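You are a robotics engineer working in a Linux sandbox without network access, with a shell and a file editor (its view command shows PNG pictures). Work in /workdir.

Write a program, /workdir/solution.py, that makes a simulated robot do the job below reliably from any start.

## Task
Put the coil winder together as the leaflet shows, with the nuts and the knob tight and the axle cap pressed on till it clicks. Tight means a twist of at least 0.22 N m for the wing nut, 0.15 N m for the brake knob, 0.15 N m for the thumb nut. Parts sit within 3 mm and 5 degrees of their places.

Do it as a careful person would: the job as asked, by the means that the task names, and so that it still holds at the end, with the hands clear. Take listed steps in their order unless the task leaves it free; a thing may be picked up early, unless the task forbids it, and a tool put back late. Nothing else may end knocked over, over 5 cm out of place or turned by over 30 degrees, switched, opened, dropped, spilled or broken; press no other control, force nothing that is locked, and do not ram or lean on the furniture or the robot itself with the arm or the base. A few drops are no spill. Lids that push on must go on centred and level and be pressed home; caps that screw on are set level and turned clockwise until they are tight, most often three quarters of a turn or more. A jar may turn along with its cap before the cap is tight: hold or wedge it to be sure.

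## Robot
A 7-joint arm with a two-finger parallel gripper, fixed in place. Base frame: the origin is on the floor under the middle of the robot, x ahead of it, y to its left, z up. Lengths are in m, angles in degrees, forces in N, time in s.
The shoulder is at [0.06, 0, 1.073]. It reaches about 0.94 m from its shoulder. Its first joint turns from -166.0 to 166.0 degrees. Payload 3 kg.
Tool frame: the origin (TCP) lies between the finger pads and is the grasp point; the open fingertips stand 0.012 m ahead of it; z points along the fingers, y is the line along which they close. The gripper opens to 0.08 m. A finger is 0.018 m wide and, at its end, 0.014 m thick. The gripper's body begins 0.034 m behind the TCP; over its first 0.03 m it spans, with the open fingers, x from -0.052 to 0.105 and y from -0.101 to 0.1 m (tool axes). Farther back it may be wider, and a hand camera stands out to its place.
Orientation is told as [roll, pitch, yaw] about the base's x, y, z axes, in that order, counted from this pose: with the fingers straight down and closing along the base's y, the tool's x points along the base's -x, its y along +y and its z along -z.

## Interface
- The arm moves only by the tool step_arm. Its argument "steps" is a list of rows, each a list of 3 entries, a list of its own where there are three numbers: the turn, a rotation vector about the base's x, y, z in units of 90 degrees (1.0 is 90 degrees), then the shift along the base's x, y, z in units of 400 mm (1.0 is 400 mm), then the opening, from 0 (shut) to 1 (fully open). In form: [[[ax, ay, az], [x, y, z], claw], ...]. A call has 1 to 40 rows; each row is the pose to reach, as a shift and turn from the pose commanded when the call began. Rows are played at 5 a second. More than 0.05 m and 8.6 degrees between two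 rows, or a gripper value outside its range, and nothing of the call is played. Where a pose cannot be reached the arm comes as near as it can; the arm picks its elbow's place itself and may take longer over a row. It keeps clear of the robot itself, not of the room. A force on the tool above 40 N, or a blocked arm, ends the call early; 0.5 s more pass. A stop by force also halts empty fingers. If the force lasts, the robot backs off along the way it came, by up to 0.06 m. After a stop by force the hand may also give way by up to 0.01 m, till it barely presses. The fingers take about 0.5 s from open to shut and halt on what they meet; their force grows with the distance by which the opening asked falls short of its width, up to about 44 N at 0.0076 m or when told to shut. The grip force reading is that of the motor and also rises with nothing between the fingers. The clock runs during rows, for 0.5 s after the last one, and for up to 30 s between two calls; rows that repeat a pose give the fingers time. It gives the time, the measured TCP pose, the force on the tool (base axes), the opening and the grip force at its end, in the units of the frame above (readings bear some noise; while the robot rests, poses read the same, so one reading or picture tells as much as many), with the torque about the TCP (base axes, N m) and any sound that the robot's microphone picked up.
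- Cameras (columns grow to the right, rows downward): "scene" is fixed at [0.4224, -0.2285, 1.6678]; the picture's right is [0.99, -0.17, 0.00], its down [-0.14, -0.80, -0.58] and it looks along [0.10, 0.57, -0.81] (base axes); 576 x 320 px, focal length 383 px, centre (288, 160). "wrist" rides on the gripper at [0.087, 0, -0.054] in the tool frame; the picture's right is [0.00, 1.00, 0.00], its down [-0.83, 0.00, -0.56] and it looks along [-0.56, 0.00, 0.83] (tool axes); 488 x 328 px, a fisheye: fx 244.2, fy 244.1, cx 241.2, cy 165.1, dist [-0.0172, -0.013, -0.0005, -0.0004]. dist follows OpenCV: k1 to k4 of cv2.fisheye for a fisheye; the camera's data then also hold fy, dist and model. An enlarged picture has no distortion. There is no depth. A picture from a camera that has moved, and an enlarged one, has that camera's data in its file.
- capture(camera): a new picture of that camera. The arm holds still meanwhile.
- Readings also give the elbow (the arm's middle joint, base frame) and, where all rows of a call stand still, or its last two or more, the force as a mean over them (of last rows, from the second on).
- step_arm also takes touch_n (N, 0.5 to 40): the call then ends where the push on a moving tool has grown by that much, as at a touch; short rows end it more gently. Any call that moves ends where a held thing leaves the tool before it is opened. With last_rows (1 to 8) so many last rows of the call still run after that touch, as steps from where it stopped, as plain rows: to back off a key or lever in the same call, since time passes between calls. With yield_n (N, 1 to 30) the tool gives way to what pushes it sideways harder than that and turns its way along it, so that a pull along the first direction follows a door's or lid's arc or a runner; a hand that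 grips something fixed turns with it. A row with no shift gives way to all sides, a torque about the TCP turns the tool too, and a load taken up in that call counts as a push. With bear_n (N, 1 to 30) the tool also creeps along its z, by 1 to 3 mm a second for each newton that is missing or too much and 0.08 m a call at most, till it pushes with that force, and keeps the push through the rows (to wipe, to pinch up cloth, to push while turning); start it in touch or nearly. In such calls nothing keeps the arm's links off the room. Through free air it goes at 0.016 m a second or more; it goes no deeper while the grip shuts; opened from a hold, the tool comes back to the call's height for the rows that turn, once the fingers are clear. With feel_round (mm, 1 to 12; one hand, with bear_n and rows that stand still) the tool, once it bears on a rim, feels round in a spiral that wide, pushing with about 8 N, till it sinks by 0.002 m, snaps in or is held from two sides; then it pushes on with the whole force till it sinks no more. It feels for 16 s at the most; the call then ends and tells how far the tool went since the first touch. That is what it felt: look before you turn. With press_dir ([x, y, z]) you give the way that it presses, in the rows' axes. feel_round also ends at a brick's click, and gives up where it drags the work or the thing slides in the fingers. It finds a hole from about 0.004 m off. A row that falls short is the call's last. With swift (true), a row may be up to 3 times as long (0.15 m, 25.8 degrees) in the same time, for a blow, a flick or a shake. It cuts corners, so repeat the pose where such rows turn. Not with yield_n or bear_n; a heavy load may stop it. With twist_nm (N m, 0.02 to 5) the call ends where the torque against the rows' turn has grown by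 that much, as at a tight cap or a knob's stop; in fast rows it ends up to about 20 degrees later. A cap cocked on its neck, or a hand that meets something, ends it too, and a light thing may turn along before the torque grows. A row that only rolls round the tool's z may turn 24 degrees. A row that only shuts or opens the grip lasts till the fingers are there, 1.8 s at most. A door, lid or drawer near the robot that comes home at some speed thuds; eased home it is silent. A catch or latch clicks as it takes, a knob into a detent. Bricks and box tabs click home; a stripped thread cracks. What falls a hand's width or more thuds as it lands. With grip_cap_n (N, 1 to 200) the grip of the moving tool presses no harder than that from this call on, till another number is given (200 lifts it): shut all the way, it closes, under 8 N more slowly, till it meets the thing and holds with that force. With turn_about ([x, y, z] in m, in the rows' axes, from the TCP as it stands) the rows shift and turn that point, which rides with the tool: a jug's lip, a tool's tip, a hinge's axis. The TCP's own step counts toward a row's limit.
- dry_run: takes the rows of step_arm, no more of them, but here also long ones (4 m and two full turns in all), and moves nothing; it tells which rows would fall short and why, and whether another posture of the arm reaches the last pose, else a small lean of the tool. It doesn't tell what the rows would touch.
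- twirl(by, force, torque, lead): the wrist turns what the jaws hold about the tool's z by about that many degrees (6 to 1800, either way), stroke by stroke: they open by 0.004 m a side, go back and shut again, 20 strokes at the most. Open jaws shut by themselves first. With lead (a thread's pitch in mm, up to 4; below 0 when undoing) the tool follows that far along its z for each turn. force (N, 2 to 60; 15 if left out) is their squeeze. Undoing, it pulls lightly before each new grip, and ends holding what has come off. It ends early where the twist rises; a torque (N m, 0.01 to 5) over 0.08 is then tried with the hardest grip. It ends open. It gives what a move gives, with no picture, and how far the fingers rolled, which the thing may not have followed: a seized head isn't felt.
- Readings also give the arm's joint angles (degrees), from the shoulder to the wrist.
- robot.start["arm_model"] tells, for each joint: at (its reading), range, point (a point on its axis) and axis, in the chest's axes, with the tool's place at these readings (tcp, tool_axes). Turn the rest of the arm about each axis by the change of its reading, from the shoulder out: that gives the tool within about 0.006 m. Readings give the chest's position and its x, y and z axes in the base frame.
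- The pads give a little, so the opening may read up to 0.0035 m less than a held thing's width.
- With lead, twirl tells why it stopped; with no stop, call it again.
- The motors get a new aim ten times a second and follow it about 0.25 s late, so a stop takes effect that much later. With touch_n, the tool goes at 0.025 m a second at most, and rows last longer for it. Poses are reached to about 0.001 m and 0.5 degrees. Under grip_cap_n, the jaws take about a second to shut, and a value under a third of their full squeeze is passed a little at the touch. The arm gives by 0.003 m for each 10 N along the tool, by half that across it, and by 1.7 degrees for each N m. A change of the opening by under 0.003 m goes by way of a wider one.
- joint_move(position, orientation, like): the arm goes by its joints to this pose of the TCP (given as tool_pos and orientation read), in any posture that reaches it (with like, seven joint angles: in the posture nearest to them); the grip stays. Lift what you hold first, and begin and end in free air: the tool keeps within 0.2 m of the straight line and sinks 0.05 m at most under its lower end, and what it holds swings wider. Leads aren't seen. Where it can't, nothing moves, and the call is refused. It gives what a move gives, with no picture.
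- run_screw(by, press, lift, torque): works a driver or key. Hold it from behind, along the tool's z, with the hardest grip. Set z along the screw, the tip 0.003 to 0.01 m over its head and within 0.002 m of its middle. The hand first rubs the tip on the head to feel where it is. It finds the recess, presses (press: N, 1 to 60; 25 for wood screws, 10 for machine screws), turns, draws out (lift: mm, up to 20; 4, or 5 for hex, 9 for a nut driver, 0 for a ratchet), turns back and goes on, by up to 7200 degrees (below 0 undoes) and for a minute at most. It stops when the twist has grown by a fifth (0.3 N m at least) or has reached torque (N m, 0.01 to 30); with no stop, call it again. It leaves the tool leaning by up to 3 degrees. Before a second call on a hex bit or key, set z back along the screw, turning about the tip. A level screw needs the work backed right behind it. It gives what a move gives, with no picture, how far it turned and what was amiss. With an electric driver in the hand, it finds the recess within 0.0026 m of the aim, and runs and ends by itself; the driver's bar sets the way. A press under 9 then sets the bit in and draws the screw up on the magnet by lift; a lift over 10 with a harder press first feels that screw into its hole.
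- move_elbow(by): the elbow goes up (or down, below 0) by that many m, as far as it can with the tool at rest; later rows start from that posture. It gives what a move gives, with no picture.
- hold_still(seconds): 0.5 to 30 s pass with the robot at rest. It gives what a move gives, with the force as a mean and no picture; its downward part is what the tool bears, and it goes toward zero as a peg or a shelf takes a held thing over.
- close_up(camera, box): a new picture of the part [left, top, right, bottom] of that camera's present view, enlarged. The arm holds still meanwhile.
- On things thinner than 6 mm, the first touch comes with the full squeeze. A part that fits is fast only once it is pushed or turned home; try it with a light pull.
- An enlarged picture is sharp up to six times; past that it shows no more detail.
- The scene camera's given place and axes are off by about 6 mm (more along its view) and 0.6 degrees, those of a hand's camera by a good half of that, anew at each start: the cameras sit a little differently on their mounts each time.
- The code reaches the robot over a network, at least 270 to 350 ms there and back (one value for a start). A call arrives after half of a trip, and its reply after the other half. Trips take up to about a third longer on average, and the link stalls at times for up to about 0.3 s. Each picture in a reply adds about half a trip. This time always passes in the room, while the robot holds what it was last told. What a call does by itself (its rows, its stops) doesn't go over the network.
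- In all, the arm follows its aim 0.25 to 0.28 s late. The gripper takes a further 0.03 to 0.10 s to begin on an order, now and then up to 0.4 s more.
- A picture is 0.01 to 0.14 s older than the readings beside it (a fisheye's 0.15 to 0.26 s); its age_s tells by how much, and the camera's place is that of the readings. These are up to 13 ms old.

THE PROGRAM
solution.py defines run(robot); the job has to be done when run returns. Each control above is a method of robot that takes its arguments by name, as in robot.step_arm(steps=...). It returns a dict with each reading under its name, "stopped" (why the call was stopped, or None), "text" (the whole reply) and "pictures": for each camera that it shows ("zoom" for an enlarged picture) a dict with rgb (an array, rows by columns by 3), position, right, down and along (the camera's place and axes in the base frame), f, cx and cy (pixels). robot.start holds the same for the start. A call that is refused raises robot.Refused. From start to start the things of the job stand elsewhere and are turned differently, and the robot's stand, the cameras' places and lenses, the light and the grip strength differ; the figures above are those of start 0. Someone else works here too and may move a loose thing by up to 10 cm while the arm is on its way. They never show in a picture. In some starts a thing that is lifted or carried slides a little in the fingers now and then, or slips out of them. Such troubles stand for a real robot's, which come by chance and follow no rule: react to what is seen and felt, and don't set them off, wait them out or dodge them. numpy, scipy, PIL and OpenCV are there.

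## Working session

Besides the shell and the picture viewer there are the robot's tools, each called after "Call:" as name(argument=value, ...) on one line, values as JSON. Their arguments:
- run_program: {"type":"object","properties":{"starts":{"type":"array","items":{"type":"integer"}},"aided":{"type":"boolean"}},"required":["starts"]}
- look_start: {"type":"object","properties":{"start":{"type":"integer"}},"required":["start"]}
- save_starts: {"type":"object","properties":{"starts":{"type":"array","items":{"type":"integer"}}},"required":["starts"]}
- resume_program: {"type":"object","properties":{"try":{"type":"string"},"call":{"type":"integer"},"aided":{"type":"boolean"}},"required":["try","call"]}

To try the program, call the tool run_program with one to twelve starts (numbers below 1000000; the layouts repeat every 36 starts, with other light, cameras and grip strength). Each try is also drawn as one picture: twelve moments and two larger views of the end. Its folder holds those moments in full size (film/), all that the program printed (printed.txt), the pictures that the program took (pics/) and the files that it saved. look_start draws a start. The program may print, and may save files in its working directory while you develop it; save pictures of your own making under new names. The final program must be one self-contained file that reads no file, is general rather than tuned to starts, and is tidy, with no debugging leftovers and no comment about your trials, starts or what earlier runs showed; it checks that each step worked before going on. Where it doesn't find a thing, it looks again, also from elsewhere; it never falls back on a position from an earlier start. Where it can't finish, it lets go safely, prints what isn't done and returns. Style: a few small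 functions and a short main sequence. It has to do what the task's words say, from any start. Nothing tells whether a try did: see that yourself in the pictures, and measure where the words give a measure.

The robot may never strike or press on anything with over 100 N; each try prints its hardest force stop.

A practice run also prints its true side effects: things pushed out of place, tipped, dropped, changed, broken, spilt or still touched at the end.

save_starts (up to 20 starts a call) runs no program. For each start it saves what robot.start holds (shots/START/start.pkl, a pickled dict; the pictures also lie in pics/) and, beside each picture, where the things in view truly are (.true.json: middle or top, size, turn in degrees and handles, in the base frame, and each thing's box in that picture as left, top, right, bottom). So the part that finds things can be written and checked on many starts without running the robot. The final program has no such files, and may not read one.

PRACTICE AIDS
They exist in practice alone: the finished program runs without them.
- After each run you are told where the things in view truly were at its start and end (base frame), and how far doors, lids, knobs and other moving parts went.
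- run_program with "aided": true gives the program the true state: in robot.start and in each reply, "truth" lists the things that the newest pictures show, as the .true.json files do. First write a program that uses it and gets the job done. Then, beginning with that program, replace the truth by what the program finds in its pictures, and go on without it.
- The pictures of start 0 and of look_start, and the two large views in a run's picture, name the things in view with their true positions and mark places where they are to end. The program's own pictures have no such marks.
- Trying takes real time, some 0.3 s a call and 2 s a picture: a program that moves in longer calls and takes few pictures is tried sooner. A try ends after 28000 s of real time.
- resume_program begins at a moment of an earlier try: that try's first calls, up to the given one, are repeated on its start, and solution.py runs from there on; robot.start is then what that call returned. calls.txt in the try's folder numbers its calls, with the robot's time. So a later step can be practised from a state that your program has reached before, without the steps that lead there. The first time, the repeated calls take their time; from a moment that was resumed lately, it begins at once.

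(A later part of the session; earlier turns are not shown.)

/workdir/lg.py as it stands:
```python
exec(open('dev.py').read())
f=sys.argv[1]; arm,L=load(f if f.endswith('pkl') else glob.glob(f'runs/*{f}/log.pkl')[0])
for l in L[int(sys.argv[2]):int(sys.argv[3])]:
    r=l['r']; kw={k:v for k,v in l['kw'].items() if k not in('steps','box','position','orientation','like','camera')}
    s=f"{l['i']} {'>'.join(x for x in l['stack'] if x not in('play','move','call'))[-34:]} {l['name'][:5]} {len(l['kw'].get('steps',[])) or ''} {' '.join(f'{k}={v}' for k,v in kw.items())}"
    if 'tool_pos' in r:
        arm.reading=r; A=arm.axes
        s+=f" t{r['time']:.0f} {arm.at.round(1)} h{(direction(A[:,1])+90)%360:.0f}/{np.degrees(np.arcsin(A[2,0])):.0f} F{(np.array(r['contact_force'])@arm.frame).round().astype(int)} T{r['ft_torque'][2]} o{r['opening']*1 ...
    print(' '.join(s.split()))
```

```bash
cd /workdir && cat src/d.py
```

```text
@dataclass(frozen=True)
class Hold:
    """A way to grip a part: the fingertips stand at height over its foot and x off its axis.

    The fingers close along the part's axis of the given number, or else along any diameter.
    """
    width: float
    height: float
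    force: float = 20
    along: int = None
    x: float = 0.0

    def suits(self, line):
        return abs(line[2]) < 0.12 if self.along is None else abs(line[self.along]) > 0.992


HOLDS = {
    ROLLER: [Hold(22, 5), Hold(12, 3, along=2)],
    COVER: [Hold(59, 1.5, 30, along=0)],
    THUMB_NUT: [Hold(22, 2.5), Hold(9, 1.5, along=2)],
    FELT: [Hold(28, 1.5), Hold(8, 1, along=2)],
    SPRING: [Hold(12, 6), Hold(20, 7, along=2)],
    KNOB: [Hold(28, 2.5), Hold(12, 3, along=2)],
    CORK: [Hold(48, 1.5), Hold(8, 1, along=2)],
    SPOOL: [Hold(58, 34, 30), Hold(50, 22, 30, along=2)],
    WING_NUT: [Hold(18, 4, along=1), Hold(42, 6)],
    WHEEL: [Hold(58, 2.5, 30, along=1), Hold(58, 2, 30), Hold(10, 24, 30, x=20)],
    CAP: [Hold(18, 4, 30), Hold(13, 3, along=2)],
    MANDREL: [Hold(7, 100, 30), Hold(7, 88, 30), Hold(7, 45, 30), Hold(21, 23, 30)],
}
TILTS = ((0,), (-8, 8), (-15, 15), (22,), (30,), (-22,), (38,), (-28,), (46,), (52,))


@dataclass
class Grasp:
    part: Part
    hold: Hold
    pose: Pose
    opening: float
    lean: int

    @property
    def square(self):
        """Whether the part can be fitted as it is held this way."""
        kind = self.part.kind
        if kind is MANDREL:
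            return self.lean == 0
        return self.part.upright and self.hold is HOLDS[kind][0] and self.pose.tilt == 0


class Held(Part):
    """A part in the fingers, with its place and axes in the tool's frame."""

    def balls(self):
        rim = [centre + self.axes @ (share * self.kind.extent * toward(turn))
               for turn in np.arange(0.0, 360, 30) for centre, share in ((self.at, 0.4), (self.at, 1), (self.face, 1))]
        return np.c_[rim, np.full(len(rim), 2.0)]

    def placed(self, pose):
        return Part(self.kind, pose.at + pose.axes @ self.at, pose.axes @ self.axes)

    def pose(self, spot, heading):
        """The pose of the tool that sets the part down on the spot."""
        pose = Pose(np.zeros(3), heading, landing(self.kind, self.axes[:, 2])[0])
        part = self.placed(pose)
        return replace(pose, at=spot - at_height(part.middle, part.floor))


def landing(kind, axis):
    """How to set down a held part, whose axis is given in the tool's frame, as nearly upright as can be.

    Gives the tilt of the hand, and the lean at which the part will come to rest.
    """
    needed, tipping = direction([-axis[2], axis[0]]), direction([kind.middle[2], kind.body.radius])
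    if abs(axis[1]) > 0.7:
        return 0, 90
    for lean, margin in ((0, tipping), (90, 90 - tipping), (180, 360)):
        exact = needed - lean * np.sign(needed)
        tilt = np.clip(exact, -28, 54)
        if abs(exact - tilt) < 0.55 * margin:
            return tilt, lean


def fingertips_at(point, *angles):
    """The pose in which the shut fingers' lowest edge is level with the point."""
    pose = Pose(point, *angles)
    return pose.raised(np.abs(pose.axes[2]) @ [9, 14, FINGERTIP])


def good_poses(bench, poses, opening, least):
    """The reachable poses with at least that much room; roomy ones that take little turning come first."""
    arm, hand, wide = bench.arm, hand_balls(opening), hand_balls(opening + 24)
    poses = [pose for pose in poses if arm.reaches(pose) and arm.reaches(pose.raised(120))]
    gaps = zip(poses, *(bench.clearance(poses, balls) for balls in (hand, wide[wide[:, 2] > 5], hand[hand[:, 2] < -30])))
    merits = {pose: min(gap, 6) + 0.2 * min(beside, 6) + 0.15 * min(behind, 25) - 0.005 * abs(arm.roll(pose) - arm.roll(arm.aim))
              for pose, gap, beside, behind in gaps if gap > least}
    for pose in sorted(merits, key=merits.get, reverse=True):
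        if any(arm.can_follow(stops[1:] + [pose]) for stops in arm.routes(pose, pose.at[2] + 70)):
            yield pose
        else: note("DRY no", pose.at, pose.heading, pose.tilt, arm.roll(pose))  #DEV


def plan_grasp(bench, part, leans=(0, 90, 180)):
    """The grasp with the least tilt that lets the part be set down with the first lean that can be had; or None."""
    kind, axis = part.kind, part.axes[:, 2]
    lowest = part.floor + 3.2 if part.floor > 3 else 1.5
    for lean, tilts, hold, slack in product(leans, TILTS, HOLDS[kind], (14, 8)):
        tip = part.at + part.axes @ [hold.x, 0, hold.height + 3] - 3 * UP
        first = direction(axis if hold.along is None else part.axes[:, hold.along])
        headings = [heading for heading in first + np.arange(0, 360, 10) if hold.suits(toward(heading + 90) @ part.axes)]
        poses = [fingertips_at(at_height(tip, max(tip[2], lowest)), heading, tilt) for tilt in tilts for heading in headings]
        swings_upright = kind is MANDREL and hold.height > 80
        poses = [pose for pose in poses if lean == (0 if swings_upright else landing(kind, axis @ pose.axes)[1])]
        for pose in good_poses(bench, poses, hold.width + slack, 2.5):
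            return Grasp(part, hold, pose, hold.width + slack, lean)
    return None


def approach(bench, part, pose):
    """Hovers over the pose and takes a close look at the part; gives the pose set right by it."""
    arm, kind = bench.arm, part.kind
    bench.travel(pose.level(max(105, pose.at[2] + 70)))
    if not part.upright:
        note("hover fallen", kind.name, pose.heading % 360, pose.tilt)  #DEV
        return pose
    view = arm.look(part.face + 30 * UP * (kind is MANDREL), 2 * kind.extent + 60)
    seen = fit_part(view, kind, part.at, 6, part.axes)
    note("hover", kind.name, seen.score, seen.at - part.at, pose.heading % 360, pose.tilt, at=seen.at, axes=seen.axes, kind=kind)  #DEV
    if seen.score < (0.25 if view.sample(colours(view)[kind.colour], seen.rim()[None]).mean() > 0.4 else 0.5):
        raise Trouble("it is not where it was seen")
    turn, hole_up = seen.axes @ part.axes.T, kind is CAP and locate(view, [ring(5.2, 12.5)], seen.at, 1.5)[0] > 0.4
    if hole_up or abs(direction(turn[:, 0])) > 8:
        bench.loose.insert(0, seen.overturned() if hole_up else seen)
        raise Trouble("it does not lie as it seemed to")
    pose = replace(pose, at=seen.at + turn @ (pose.at - part.at), heading=pose.heading + direction(turn[:, 0]))
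    part.at, part.axes = seen.at, seen.axes
    arm.move(pose.level(arm.aim_at[2]))
    return pose


def sight_held(arm):
    """Corrects where the part sits in the fingers from a picture; gives the size of the correction."""
    held = arm.held
    view = arm.look(arm.at + arm.axes @ (held.at + held.axes @ held.kind.body.tip), 2 * held.kind.body.radius + 34)
    expected, axes = arm.at + arm.axes @ held.at, arm.axes @ held.axes
    shapes = (held.kind.body, Drum(3.25, 6, 0.5)) if held.kind is MANDREL else held.kind.shapes
    near, far = (locate(view, shapes, expected, span, [axes]) for span in (1.2, 12))
    score, at, _ = far if far[0] > near[0] + 0.05 else near
    held.at = (at - arm.at) @ arm.axes
    note("held", held.kind.name, score, (at - expected) @ arm.axes, arm.opening, at=at, axes=axes, kind=held.kind)  #DEV
    return np.linalg.norm(at - expected)


def grip(bench, grasp):
    """Goes down around the part and shuts the fingers on it."""
    arm, part, hold = bench.arm, grasp.part, grasp.hold
    arm.aim_opening = grasp.opening
    if arm.feel(approach(bench, part, grasp.pose), 5) > 2:
        raise Trouble("the fingers met something on the way down")
    arm.fingers(0, hold.force)
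    if not 0.75 * min(hold.width, 2 * part.kind.body.radius) - 1 < arm.opening < hold.width + 3:
        raise Trouble("the fingers did not get hold of it")
    bench.forget(part)
    arm.held = Held(part.kind, (part.at - arm.at) @ arm.axes, arm.axes.T @ part.axes)
    arm.held.at[1] = -arm.held.axes[1] @ [hold.x, 0, hold.height + 3]
    if part.kind is MANDREL and part.upright and part.at[2] < PLATE_TOP:
        bench.mandrel_stands = [part.at]


def let_go(arm, rise):
    arm.held = None
    arm.fingers(arm.opening + 8)
    arm.play(arm.path(arm.aim, arm.aim.raised(rise), 12))


def resting_poses(bench, spots):
    """Poses that set the held part down on one of the spots."""
    arm = bench.arm
    for spot in spots:
        poses = [arm.held.pose(spot, heading) for heading in range(0, 360, 15)]
        lowest = max(poses[0].at[2], fingertips_at(1.5 * UP, 0, poses[0].tilt).at[2])
        yield from good_poses(bench, [pose.level(lowest) for pose in poses], arm.opening + 8, 1.5)


def gains(bench, part, lean):
    """Tells whether a part that is set down like this could then be taken with a better grip."""
    grasp = plan_grasp(bench, part, [max(lean - 90, 0)])
    return grasp and (grasp.square or not part.upright)


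def put_down(bench):
    """Sets the held part on a free place of the table, or the mandrel back in its stand, and notes how it lies."""
    arm, held = bench.arm, bench.arm.held
    lean = landing(held.kind, held.axes[:, 2])[1]
    stands = resting_poses(bench, bench.mandrel_stands * (held.kind is MANDREL and not lean))
    useful = (pose for pose in resting_poses(bench, bench.free_spots()) if gains(bench, held.placed(pose), lean))
    for pose in islice(chain(stands, useful, resting_poses(bench, bench.free_spots())), 4):
        bench.travel(pose.raised(30))
        if arm.feel(pose.raised(10), 4) < 2:
            break
    else:
        raise Trouble("there is no room to put it down")
    arm.feel(pose.raised(-4), 1, 3)
    part = held.placed(pose)
    spot = at_height(part.middle, 0)
    note("down", held.kind.name, spot, pose.tilt, lean, arm.at - pose.at)  #DEV
    let_go(arm, 45)
    if part.upright:
        bench.loose.insert(0, Part(part.kind, spot + part.kind.stands_at * UP, spin("z", direction(part.axes[:, 0]))))
    elif (seen := examine(bench, spot)).score > SURE:
        mistaken = not seen.kind.period and seen.axes[:, 2] @ part.axes[:, 2] < -0.1
        bench.loose.insert(0, seen.overturned() if mistaken else seen)


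def foot_height(arm):
    return (arm.at + arm.axes @ arm.held.at)[2]


def hang(bench):
    """Lifts the mandrel by its top, with a grip so slack that it swings upright, and sees how it then hangs."""
    arm = bench.arm
    for slack, rise in ((2, 118), (1.5, 10), (1, 10)):
        arm.fingers(0, slack if arm.held.placed(arm.aim).lean > 25 else 30)
        arm.move(arm.aim.raised(rise), 5)
        arm.fingers(0, 30)
        seen = fit_swung(View(arm.look(arm.at + 50 * arm.axes[:, 2], 150).picture, arm.mount_at, arm.mount_axes))
        arm.held = Held(MANDREL, seen.at, seen.axes)
        note("swung", seen.score, seen.at, direction([-seen.axes[2, 2], seen.axes[0, 2]]), at=arm.at + arm.axes @ seen.at, axes=arm.axes @ seen.axes, kind=MANDREL)  #DEV
        if landing(MANDREL, seen.axes[:, 2])[1] == 0:
            return
    raise Trouble("it does not swing upright")


def gauge(bench):
    """Touches the table with the held part's foot, which tells how far from the camera it is."""
    arm = bench.arm
    pose = next(resting_poses(bench, bench.free_spots()), None)
    if not pose:
        raise Trouble("there is no room to gauge it")
    bench.travel(pose.raised(20))
    arm.feel(pose.raised(-8), 1, 2)
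    ray = arm.held.at - arm.mount_at
    note("gauge", foot_height(arm), pose.tilt)  #DEV
    arm.held.at = arm.held.at - ray * foot_height(arm) / (arm.axes @ ray)[2]


def drag(bench, part):
    """Draws a part that cannot be gripped toward an easier place, with the shut fingertips on top of it."""
    arm = bench.arm
    options = ([fingertips_at(summit(part) + 4 * UP, heading, *(lean * toward(way)[:2]))
                for heading, way in product(range(0, 360, 10), range(0, 360, 30))] for lean in range(0, 50, 7))
    pose = next((pose for poses in options for pose in good_poses(bench, poses, 0, 0.5)), None)
    if not pose:
        raise Trouble("the fingers cannot get at it")
    arm.aim_opening = 0
    pose = approach(bench, part, pose)
    bench.forget(part)
    carried = Held(part.kind, (part.at + 4 * UP - pose.at) @ pose.axes, pose.axes.T @ part.axes).balls()

    def merit(shift):
        poses = arm.path(pose, replace(pose, at=pose.at + shift), 8)
        gaps = [bench.clearance([pose, *poses], balls) for balls in (hand_balls(0), carried)]
        jam = sum(min(gap.min() - min(gap[0], 2), 0) for gap in gaps) - 100 * (not arm.reaches(poses[-1]))
        return bench.ease(at_height(part.at + shift, 0)) + 20 * jam - 0.1 * spread(shift)

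    lengths = (30, 55, 80) if part.upright else (30, 55, 80, 140, 220)
    shift = max((length * toward(way) for length in lengths for way in range(0, 360, 15)), key=merit)
    note("drag", part.kind.name, part.at, shift)  #DEV
    arm.feel(pose.raised(2), 5)
    arm.feel(pose.raised(-10), 0.7, 2)
    arm.play(arm.path(arm.aim, replace(arm.aim, at=arm.aim_at + shift), 5), bear_n=6, press_dir=[0, 0, -1])
    arm.move(arm.aim.raised(30), 10)


def on_post(part, step):
    return part.upright and spread(part.at - step.post.tip) < 3 and part.at[2] < step.post.top - 1.5


def fetch(bench, step):
    """Takes the step's part; one that is awkward to grip is first brought to a better place.

    Tells whether it has lifted the part, and not just gripped it where it already is on its post.
    """
    arm = bench.arm
    for _ in range(6):
        arm.unwind()
        part = find(bench, step.kind)
        try:
            grasp = plan_grasp(bench, part)
            if not grasp:
                drag(bench, part)
                continue
            grip(bench, grasp)
        finally:
            bench.forget(part)
        if grasp.square and on_post(part, step):
            return False
        square = grasp.square and (part.lean < 1 or step.kind is MANDREL)
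        if square and part.lean < 1:
            sight_held(arm)
        elif square:
            hang(bench)
            gauge(bench)
        arm.move(arm.aim.raised(25), 8)
        if square:
            return True
        put_down(bench)
    raise Trouble("it cannot be gripped squarely")


def free_arc(bench, step):
    """The longest run of headings through which the hand can turn a nut, lowest first."""
    at = at_height(step.post.tip, step.seat + HOLDS[step.kind][0].height + FINGERTIP)
    headings, hand = bench.arm.bearing(at) + 225 + np.arange(-140, 141, 5), hand_balls(0)
    free = bench.clearance([Pose(at, heading) for heading in headings], hand[hand[:, 2] < -30]) > 4
    run = max((run[1:] for run in np.split(np.r_[0, headings], np.flatnonzero(~free) + 1)), key=len)
    if len(run) < 19:
        raise Trouble("there is no room to turn it")
    return run[0], run[-1]


def set_on(bench, step):
    """Carries the held part to its post and lowers it onto the post's tip."""
    arm, held = bench.arm, bench.arm.held
    if step.torque:
        headings = [free_arc(bench, step)[1]]
    elif step.kind.period:
        headings = np.arange(0, 360, step.kind.period) - direction(Pose(UP, 0).axes @ held.axes[:, 0])
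    else:
        headings = range(0, 360, 10)
    poses = [held.pose(at_height(step.post.tip, step.release), heading) for heading in headings]
    pose = next(good_poses(bench, poses, arm.opening + 8, -3), None)
    if not pose:
        raise Trouble("there is no room for the hand at its place")
    bench.travel(held.pose(step.post.tip + 14 * UP, pose.heading))
    if sight_held(arm) > 1 and step.kind is not MANDREL:
        raise Trouble("it has slid in the fingers")
    top = held.pose(step.post.tip, pose.heading)
    arm.feel(top.raised(3), 2)
    miss = at_height(top.at - arm.at, 0)
    if spread(miss) > 0.9:
        top = replace(top, at=top.at + miss)
        arm.move(top.raised(3))
    note("aim", arm.at + arm.axes @ held.at - step.post.tip, pose.heading % 360)  #DEV
    arm.feel(top.raised(-4.5), 1)
    note("depth", step.post.top - foot_height(arm))  #DEV


def lower(arm, step):
    """Slides the held part down, first feeling for the post if it rests on the tip; gives how far it has gone on."""
    for search in ({}, {"feel_round": 4}):
        if foot_height(arm) > step.post.top - 2.5:
            arm.play([arm.aim] * 3, bear_n=8, press_dir=[0, 0, -1], grip_cap_n=200, **search)
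            note("felt", len(search), step.post.top - foot_height(arm), arm.at + arm.axes @ arm.held.at - step.post.tip, (arm.reading["stopped"] or "")[18:50])  #DEV
    for short, pace in ((4, 4), (0, 1.5), (0, 1)):
        way = foot_height(arm) - step.release - short
        if way > 1.2 and foot_height(arm) < step.post.top - 2.5:
            arm.feel(arm.aim.raised(-way), pace)
    note("left", foot_height(arm) - step.release)  #DEV
    return step.post.top - foot_height(arm)


def slide_down(bench, step):
    if lower(bench.arm, step) < 2.5:
        raise Trouble("it does not go on")


def stand_in(bench, step):
    """Lowers the mandrel into its bushing; where it sticks, its place in the fingers is measured anew."""
    for tries_left in (2, 1, 0):
        if lower(bench.arm, step) > 13:
            return
        if tries_left:
            hang(bench)
            gauge(bench)
            set_on(bench, step)
    raise Trouble("it does not go in")


def holds_fast(arm):
    """Tries the held part with a light pull."""
    rest = arm.aim
    arm.play(arm.path(rest, rest.raised(3), 1) + [rest.raised(3)] * 3)
    pull = -arm.reading["contact_force"][2]
    note("pull", pull)  #DEV
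    arm.move(rest, 1.5)
    return pull > 2


def press_home(bench, step):
    arm = bench.arm
    arm.fingers(0)
    for force in (12, 18, 26):
        arm.feel(arm.aim.raised(step.seat - 6 - foot_height(arm)), 1, force)
        note("press", force, foot_height(arm), str(arm.reading.get("heard")))  #DEV
        if "snap" in (arm.reading.get("heard") or ""):
            return
    raise Trouble("it does not click on")


def rolling(start, degrees, pitch=0.0):
    """Poses that roll the hand clockwise, going down with the thread."""
    turns = np.linspace(0, degrees, int(abs(degrees) / 20) + 2)[1:]
    return [Pose(start.at - UP * pitch * turn / 360, start.heading - turn) for turn in turns]


def tighten(arm, step, room):
    """Turns the nut on in small steps with the hardest grip; gives the twist that it has borne."""
    arm.fingers(0)
    twists = [0.0] * 3
    while len(twists) < 3 + min(room, 90) // 3 and min(twists[-2:]) < step.torque + 0.1:
        arm.play(rolling(arm.aim, 3, step.pitch))
        twists.append(arm.reading["ft_torque"][2])
    note("twist", len(twists) - 3, *twists[-3:], np.convolve(twists, np.ones(3) / 3).max())  #DEV
    return np.convolve(twists, np.ones(3) / 3).max()


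def screw_down(bench, step):
    """Runs a nut down stroke by stroke and tightens it, with as much twist to spare as the grip allows."""
    arm, hold = bench.arm, HOLDS[step.kind][0]
    low, high = free_arc(bench, step)
    height, turned, twist, spare = step.seat + hold.height + FINGERTIP + 0.7, 0.0, 0.0, 0.08

    def room():
        return (arm.aim.heading - low + 30) % 360 - 30

    while turned < 3500:
        before = room()
        free = twist < 0.1 and arm.play(rolling(arm.aim, before, step.pitch), twist_nm=0.12)
        if arm.held and not holds_fast(arm):
            arm.held = arm.held if step.kind is WING_NUT else arm.held.overturned()
            raise Trouble("its thread does not catch this way up")
        arm.held = None
        note("stop", turned + before - room()) if not free else 0  #DEV
        if not free:
            twist = tighten(arm, step, room())
            if twist > step.torque + spare:
                print(f"The {step.kind.name} is tight at {twist:.2f} N m.")
                return
            spare *= 0.6
        turned += max(before - room(), 60)
        back = high - low - room()
        if step.kind is WING_NUT:
            back = 180 * ((back + 5) // 180) or 90 * ((back + 5) // 90) * (high - low < 180)
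        arm.fingers(2 * step.kind.extent + 10)
        start = Pose(at_height(step.post.tip, arm.aim_at[2] + height - arm.at[2]), arm.aim.heading)
        if not arm.play([start] + rolling(start, -back)):
            raise Trouble("the hand cannot turn back")
        arm.fingers(0, hold.force)
    raise Trouble("it turns without getting tight")


@dataclass(frozen=True)
class Step:
    """A part goes on a post; its foot is let go at the height release and ends at seat."""
    kind: Kind
    post: Drum
    seat: float
    release: float
    finish: object = slide_down
    torque: float = 0.0
    pitch: float = 1.0


STEPS = [
    *(Step(ROLLER, pin, 16, 24.5) for pin in ROLLER_PINS),
    Step(COVER, Drum(0, 44), 29, 31),
    *(Step(THUMB_NUT, stud, 37, 37, screw_down, 0.15) for stud in COVER_STUDS),
    Step(FELT, BRAKE_STUD, 16, 19),
    Step(FELT, BRAKE_STUD, 24, 25),
    Step(SPRING, BRAKE_STUD, 32, 33),
    Step(KNOB, BRAKE_STUD, 52, 52, screw_down, 0.15),
    Step(CORK, SPOOL_STUD, 16, 39),
    Step(SPOOL, SPOOL_STUD, 24, 24.5),
    Step(WING_NUT, SPOOL_STUD, 74, 74, screw_down, 0.22, 1.25),
    Step(WHEEL, AXLE, 36, 36.5),
    Step(CAP, AXLE, 52, 52, press_home),
    Step(MANDREL, BUSHING, 18, 18.5, stand_in),
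]


def inspect(bench, step):
    """The part as it is seen in its seat: from close by or, in doubt, from three sides."""
    kind, seat = step.kind, at_height(step.post.tip, step.seat)
    part = fit_part(bench.arm.look(seat + kind.body.tip, 2 * kind.extent + 60), kind, seat, 3)
    note("check", kind.name, part.score, part.at - seat, direction(part.axes[:, 0]), at=part.at, axes=part.axes, kind=kind)  #DEV
    if part.score < 0.28 or spread(part.at - seat) > (2.3 if kind is SPRING else 1.3):
        views = [bench.glance(seat, 190, aside) for aside in (0, -150, 150)]
        around = np.vstack([np.vstack(grid(seat + z * UP, 3, 3, 3)) for z in range(-9, 40)])
        part = max((fit_resting(views, kind, places) for places in (seat[None], around)), key=lambda fit: fit.score)
        note("recheck", kind.name, part.score, part.at - seat, part.axes[:, 2], at=part.at, axes=part.axes, kind=kind)  #DEV
        if part.score < 0.2 or np.linalg.norm(part.at - seat) > 2.8:
            raise Trouble("it does not sit in its place")
    return part


def free_hand(bench):
    """Puts down what the hand still holds, and lifts the hand clear."""
    arm = bench.arm
    if arm.held and arm.opening > 3:
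        try:
            return put_down(bench)
        except Trouble as trouble:
            print(f"While putting it down: {trouble}.")
            note("TROUBLE down", str(trouble), arm.at)  #DEV
    let_go(arm, 25)


def carry_out(bench, step):
    bench.used_spots.clear()
    for _ in range(9):
        try:
            if fetch(bench, step):
                set_on(bench, step)
            step.finish(bench, step)
            let_go(bench.arm, 60)
            bench.fitted.append(inspect(bench, step))
            return
        except (Trouble, bench.arm.robot.Refused) as trouble:
            print(f"The {step.kind.name}: {trouble}.")
            note("TROUBLE", step.kind.name, str(trouble), bench.arm.at)  #DEV
            free_hand(bench)
    raise Trouble(f"the {step.kind.name} could not be fitted")


def take_stock(arm):
    """Finds the plate, the leaflet and the loose parts."""
    search_plate(arm)
    arm.unwind(15)
    calibrate(arm)
    arm.move(arm.outlook(np.zeros(3)))
    overview = arm.look()
    arm.wood = overview.wood = table_tone(overview)
    bench = Bench(arm, find_leaflet(overview))
    REC.log[0].update(frame=(arm.origin, arm.frame), mount=(arm.mount_at, arm.mount_axes))  #DEV
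    survey(bench)
    note("survey", len(bench.loose), *[f"{p.kind.name}:{p.score:.2f}" for p in bench.loose if p.score < .4])  #DEV
    search(bench, KINDS)
    return bench


def explore(arm):
    for _ in range(4):
        try:
            return take_stock(arm)
        except (Trouble, arm.robot.Refused) as trouble:
            print(f"While looking around: {trouble}.")
    raise Missing("the table could not be looked over")


def run(robot):
    arm, steps = Arm(robot), list(STEPS)
    try:
        bench = explore(arm)
        while steps:
            snapshot(bench, steps)  #DEV
            carry_out(bench, steps[0])
            steps.pop(0)
        print("The coil winder is put together.")
    except (Trouble, Missing, robot.Refused) as trouble:
        print(f"Stopped: {trouble}. Not done: {', '.join(dict.fromkeys(step.kind.name for step in steps))}.")
    arm.held, arm.aim_opening = None, min(arm.opening + 10, 80)
    arm.play(arm.path(arm.aim, arm.aim.level(max(240, arm.at[2])), 20))
```

```bash
cd /workdir && python3 lg.py 037_start314 970 1025 | cut -c1-260
```

```text
970 rry_out>fetch>grip>approach>travel step_ 1 t1622 [-281.4 -21.5 298.5] h279/13 F[0 2 0] T-0.03 o24.7 q-13,110,12
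971 rry_out>fetch>grip>approach>travel step_ 17 t1626 [350.4 148.6 300.7] h220/-0 F[0 0 0] T0.02 o24.7 q-32,42,11
972 fetch>grip>approach>travel>descend step_ 7 t1629 [348.3 150.5 107.2] h220/0 F[0 0 0] T-0.01 o24.7 q-30,58,8
973 ut>fetch>grip>approach>look>settle hold_ seconds=0.5 t1630 [348.3 150.5 107.4] h220/-0 F[-1 -1 0] T-0.01 o24.7 q-30,58,8
974 carry_out>fetch>grip>approach>look close
975 carry_out>fetch>grip>approach step_ 1 t1633 [348.8 149.4 107.1] h222/0 F[ 0 -1 0] T-0.04 o24.7 q-30,58,6
976 carry_out>fetch>grip>feel step_ 16 touch_n=5 t1637 [349.5 149.7 36. ] h222/0 F[0 0 0] T0.01 o24.7 q-28,54,6
977 carry_out>fetch>grip>fingers step_ 2 grip_cap_n=30 t1639 [349.8 148.9 36.3] h222/-0 F[0 0 0] T-0.01 o9.4 q-28,55,6
978 carry_out>fetch step_ 4 t1641 [349.7 148.2 61.7] h222/0 F[-1 1 -1] T-0.03 o9.4 q-28,57,6
979 es>good_poses><genexpr>>can_follow dry_r 2
980 sp>good_poses><genexpr>>can_follow dry_r 2
981 t_down>travel><genexpr>>can_follow dry_r 3
982 carry_out>fetch>put_down>travel step_ 1 t1643 [350. 149.9 66.5] h222/-0 F[ 0 -1 -1] T-0.03 o9.4 q-28,56,6
983 carry_out>fetch>put_down>travel step_ 3 t1644 [323.5 48.3 65.4] h225/-0 F[ 0 0 -1] T0.01 o9.4 q-31,94,-7
984 carry_out>fetch>put_down>feel step_ 7 touch_n=5 t1647 [323.6 47.2 45.6] h225/-0 F[0 0 0] T-0.02 o9.4 q-30,94,-7
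985 carry_out>fetch>put_down>feel step_ 16 touch_n=3 t1650 [324.1 47.7 36.1] h225/-0 F[0 0 0] T0.0 o9.4 q-29,93,-8 stopped in row 13: the force on the tool changed by as much as was ask
986 _out>fetch>put_down>let_go>fingers step_ 2 grip_cap_n=200 t1652 [324.1 47.7 36. ] h225/-0 F[1 0 1] T-0.02 o17.6 q-29,93,-8
987 carry_out>fetch>put_down>let_go step_ 4 t1653 [323.1 47.3 81.8] h225/-0 F[0 1 1] T-0.02 o17.6 q-31,95,-6
988 sp>good_poses><genexpr>>can_follow dry_r 2
989 proach>travel><genexpr>>can_follow dry_r 3
990 rry_out>fetch>grip>approach>travel step_ 1 t1656 [323. 46.9 105.5] h225/-0 F[0 0 0] T-0.01 o71.8 q-32,96,-6
991 >grip>approach>travel>anchor>swing joint t1657 [324.2 47.2 105.2] h225/0 F[ 0 -1 0] T0.02 o71.8 q-32,95,-6
992 rry_out>fetch>grip>approach>travel step_ 1 t1658 [341. 60.3 105. ] h218/0 F[1 1 1] T-0.02 o71.8 q-33,89,1
993 ut>fetch>grip>approach>look>settle hold_ seconds=0.5 t1659 [340.5 60.1 104.9] h219/0 F[ 0 0 -1] T0.01 o71.8 q-33,89,0
994 carry_out>fetch>grip>approach>look close
995 carry_out>fetch>grip>approach step_ 1 t1662 [340.8 60.6 105. ] h223/0 F[0 0 0] T0.04 o71.8 q-32,89,-4
996 carry_out>fetch>grip>feel step_ 20 touch_n=5 t1666 [341. 59.3 14.5] h223/0 F[0 0 1] T0.03 o71.8 q-27,86,-5
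997 carry_out>fetch>grip>fingers step_ 2 grip_cap_n=30 t1668 [341. 59.3 14.6] h223/0 F[0 0 0] T-0.01 o57.3 q-27,86,-5
998 y_out>fetch>sight_held>look>settle hold_ seconds=0.5 t1670 [341. 59.3 14.6] h223/0 F[ 1 -1 0] T-0.01 o57.3 q-27,86,-5
999 carry_out>fetch>sight_held>look close
1000 carry_out>fetch step_ 4 t1672 [341.1 59.4 39.3] h223/0 F[1 0 0] T0.0 o57.3 q-28,88,-4
1001 on>good_poses><genexpr>>can_follow dry_r 5
1002 set_on>travel><genexpr>>can_follow dry_r 6
1003 carry_out>set_on>travel step_ 2 t1674 [340.5 60.2 88.5] h223/0 F[-1 -1 0] T-0.02 o57.3 q-30,89,-3
1004 carry_out>set_on>travel step_ 19 t1678 [133.7 23.3 88.7] h360/-0 F[ 1 1 -2] T0.01 o57.3 q-5,122,-111
1005 _out>set_on>sight_held>look>settle hold_ seconds=0.5 t1680 [133.2 23.3 88.1] h0/0 F[ 0 0 -1] T0.0 o57.3 q-5,122,-112
1006 carry_out>set_on>sight_held>look close
1007 carry_out>set_on>feel step_ 7 touch_n=5 t1682 [131.8 24.4 77. ] h0/0 F[1 0 0] T0.0 o57.3 q-4,122,-112
1008 carry_out>set_on>feel step_ 9 touch_n=5 t1685 [132.7 24. 70.3] h0/0 F[0 1 0] T-0.01 o57.3 q-4,122,-112
1009 carry_out>slide_down>lower>feel step_ 5 touch_n=5 t1687 [132.4 23.9 54.3] h0/0 F[ 0 1 -1] T0.0 o57.3 q-4,122,-112
1010 carry_out>slide_down>lower>feel step_ 4 touch_n=5 t1689 [132.5 23.7 50.6] h0/0 F[-1 0 0] T-0.01 o57.3 q-4,121,-112
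1011 carry_out>let_go>fingers step_ 2 grip_cap_n=200 t1690 [132.4 23.7 50.6] h0/0 F[0 0 0] T0.02 o65.1 q-4,121,-112
1012 carry_out>let_go step_ 6 t1692 [133.2 23.4 112.6] h0/0 F[ 1 0 -1] T0.0 o65.1 q-4,123,-111
1013 carry_out>inspect>look>settle hold_ seconds=0.5 t1693 [133.1 23.5 112.5] h0/0 F[1 1 0] T-0.03 o65.1 q-4,123,-111
1014 carry_out>inspect>look close
1015 sp>good_poses><genexpr>>can_follow dry_r 4
1016 proach>travel><genexpr>>can_follow dry_r 5
1017 rry_out>fetch>grip>approach>travel step_ 2 t1696 [133.1 24.7 158.9] h0/0 F[0 0 0] T-0.01 o32.1 q-4,122,-110
1018 rry_out>fetch>grip>approach>travel step_ 12 t1700 [-329.1 90.1 159.2] h40/0 F[-1 2 0] T0.01 o32.1 q11,99,-100
1019 fetch>grip>approach>travel>descend step_ 2 t1701 [-328.7 90.3 105. ] h40/0 F[0 0 0] T0.02 o32.1 q10,99,-100
1020 ut>fetch>grip>approach>look>settle hold_ seconds=0.5 t1702 [-328.5 90.2 104.8] h40/0 F[2 1 0] T0.0 o32.1 q10,99,-100
1021 carry_out>fetch>grip>approach>look close
1022 carry_out>fetch>grip>approach step_ 1 t1704 [-328.5 90.2 104.8] h40/0 F[1 0 0] T0.01 o32.1 q10,99,-100
1023 carry_out>fetch>grip>feel step_ 19 touch_n=5 t1708 [-329.5 90.6 16.2] h40/0 F[0 1 0] T0.02 o32.1 q8,96,-99
1024 carry_out>fetch>grip>fingers step_ 2 grip_cap_n=30 t1710 [-329.5 90.6 16.3] h40/0 F[0 1 0] T-0.02 o17.1 q8,96,-99
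```

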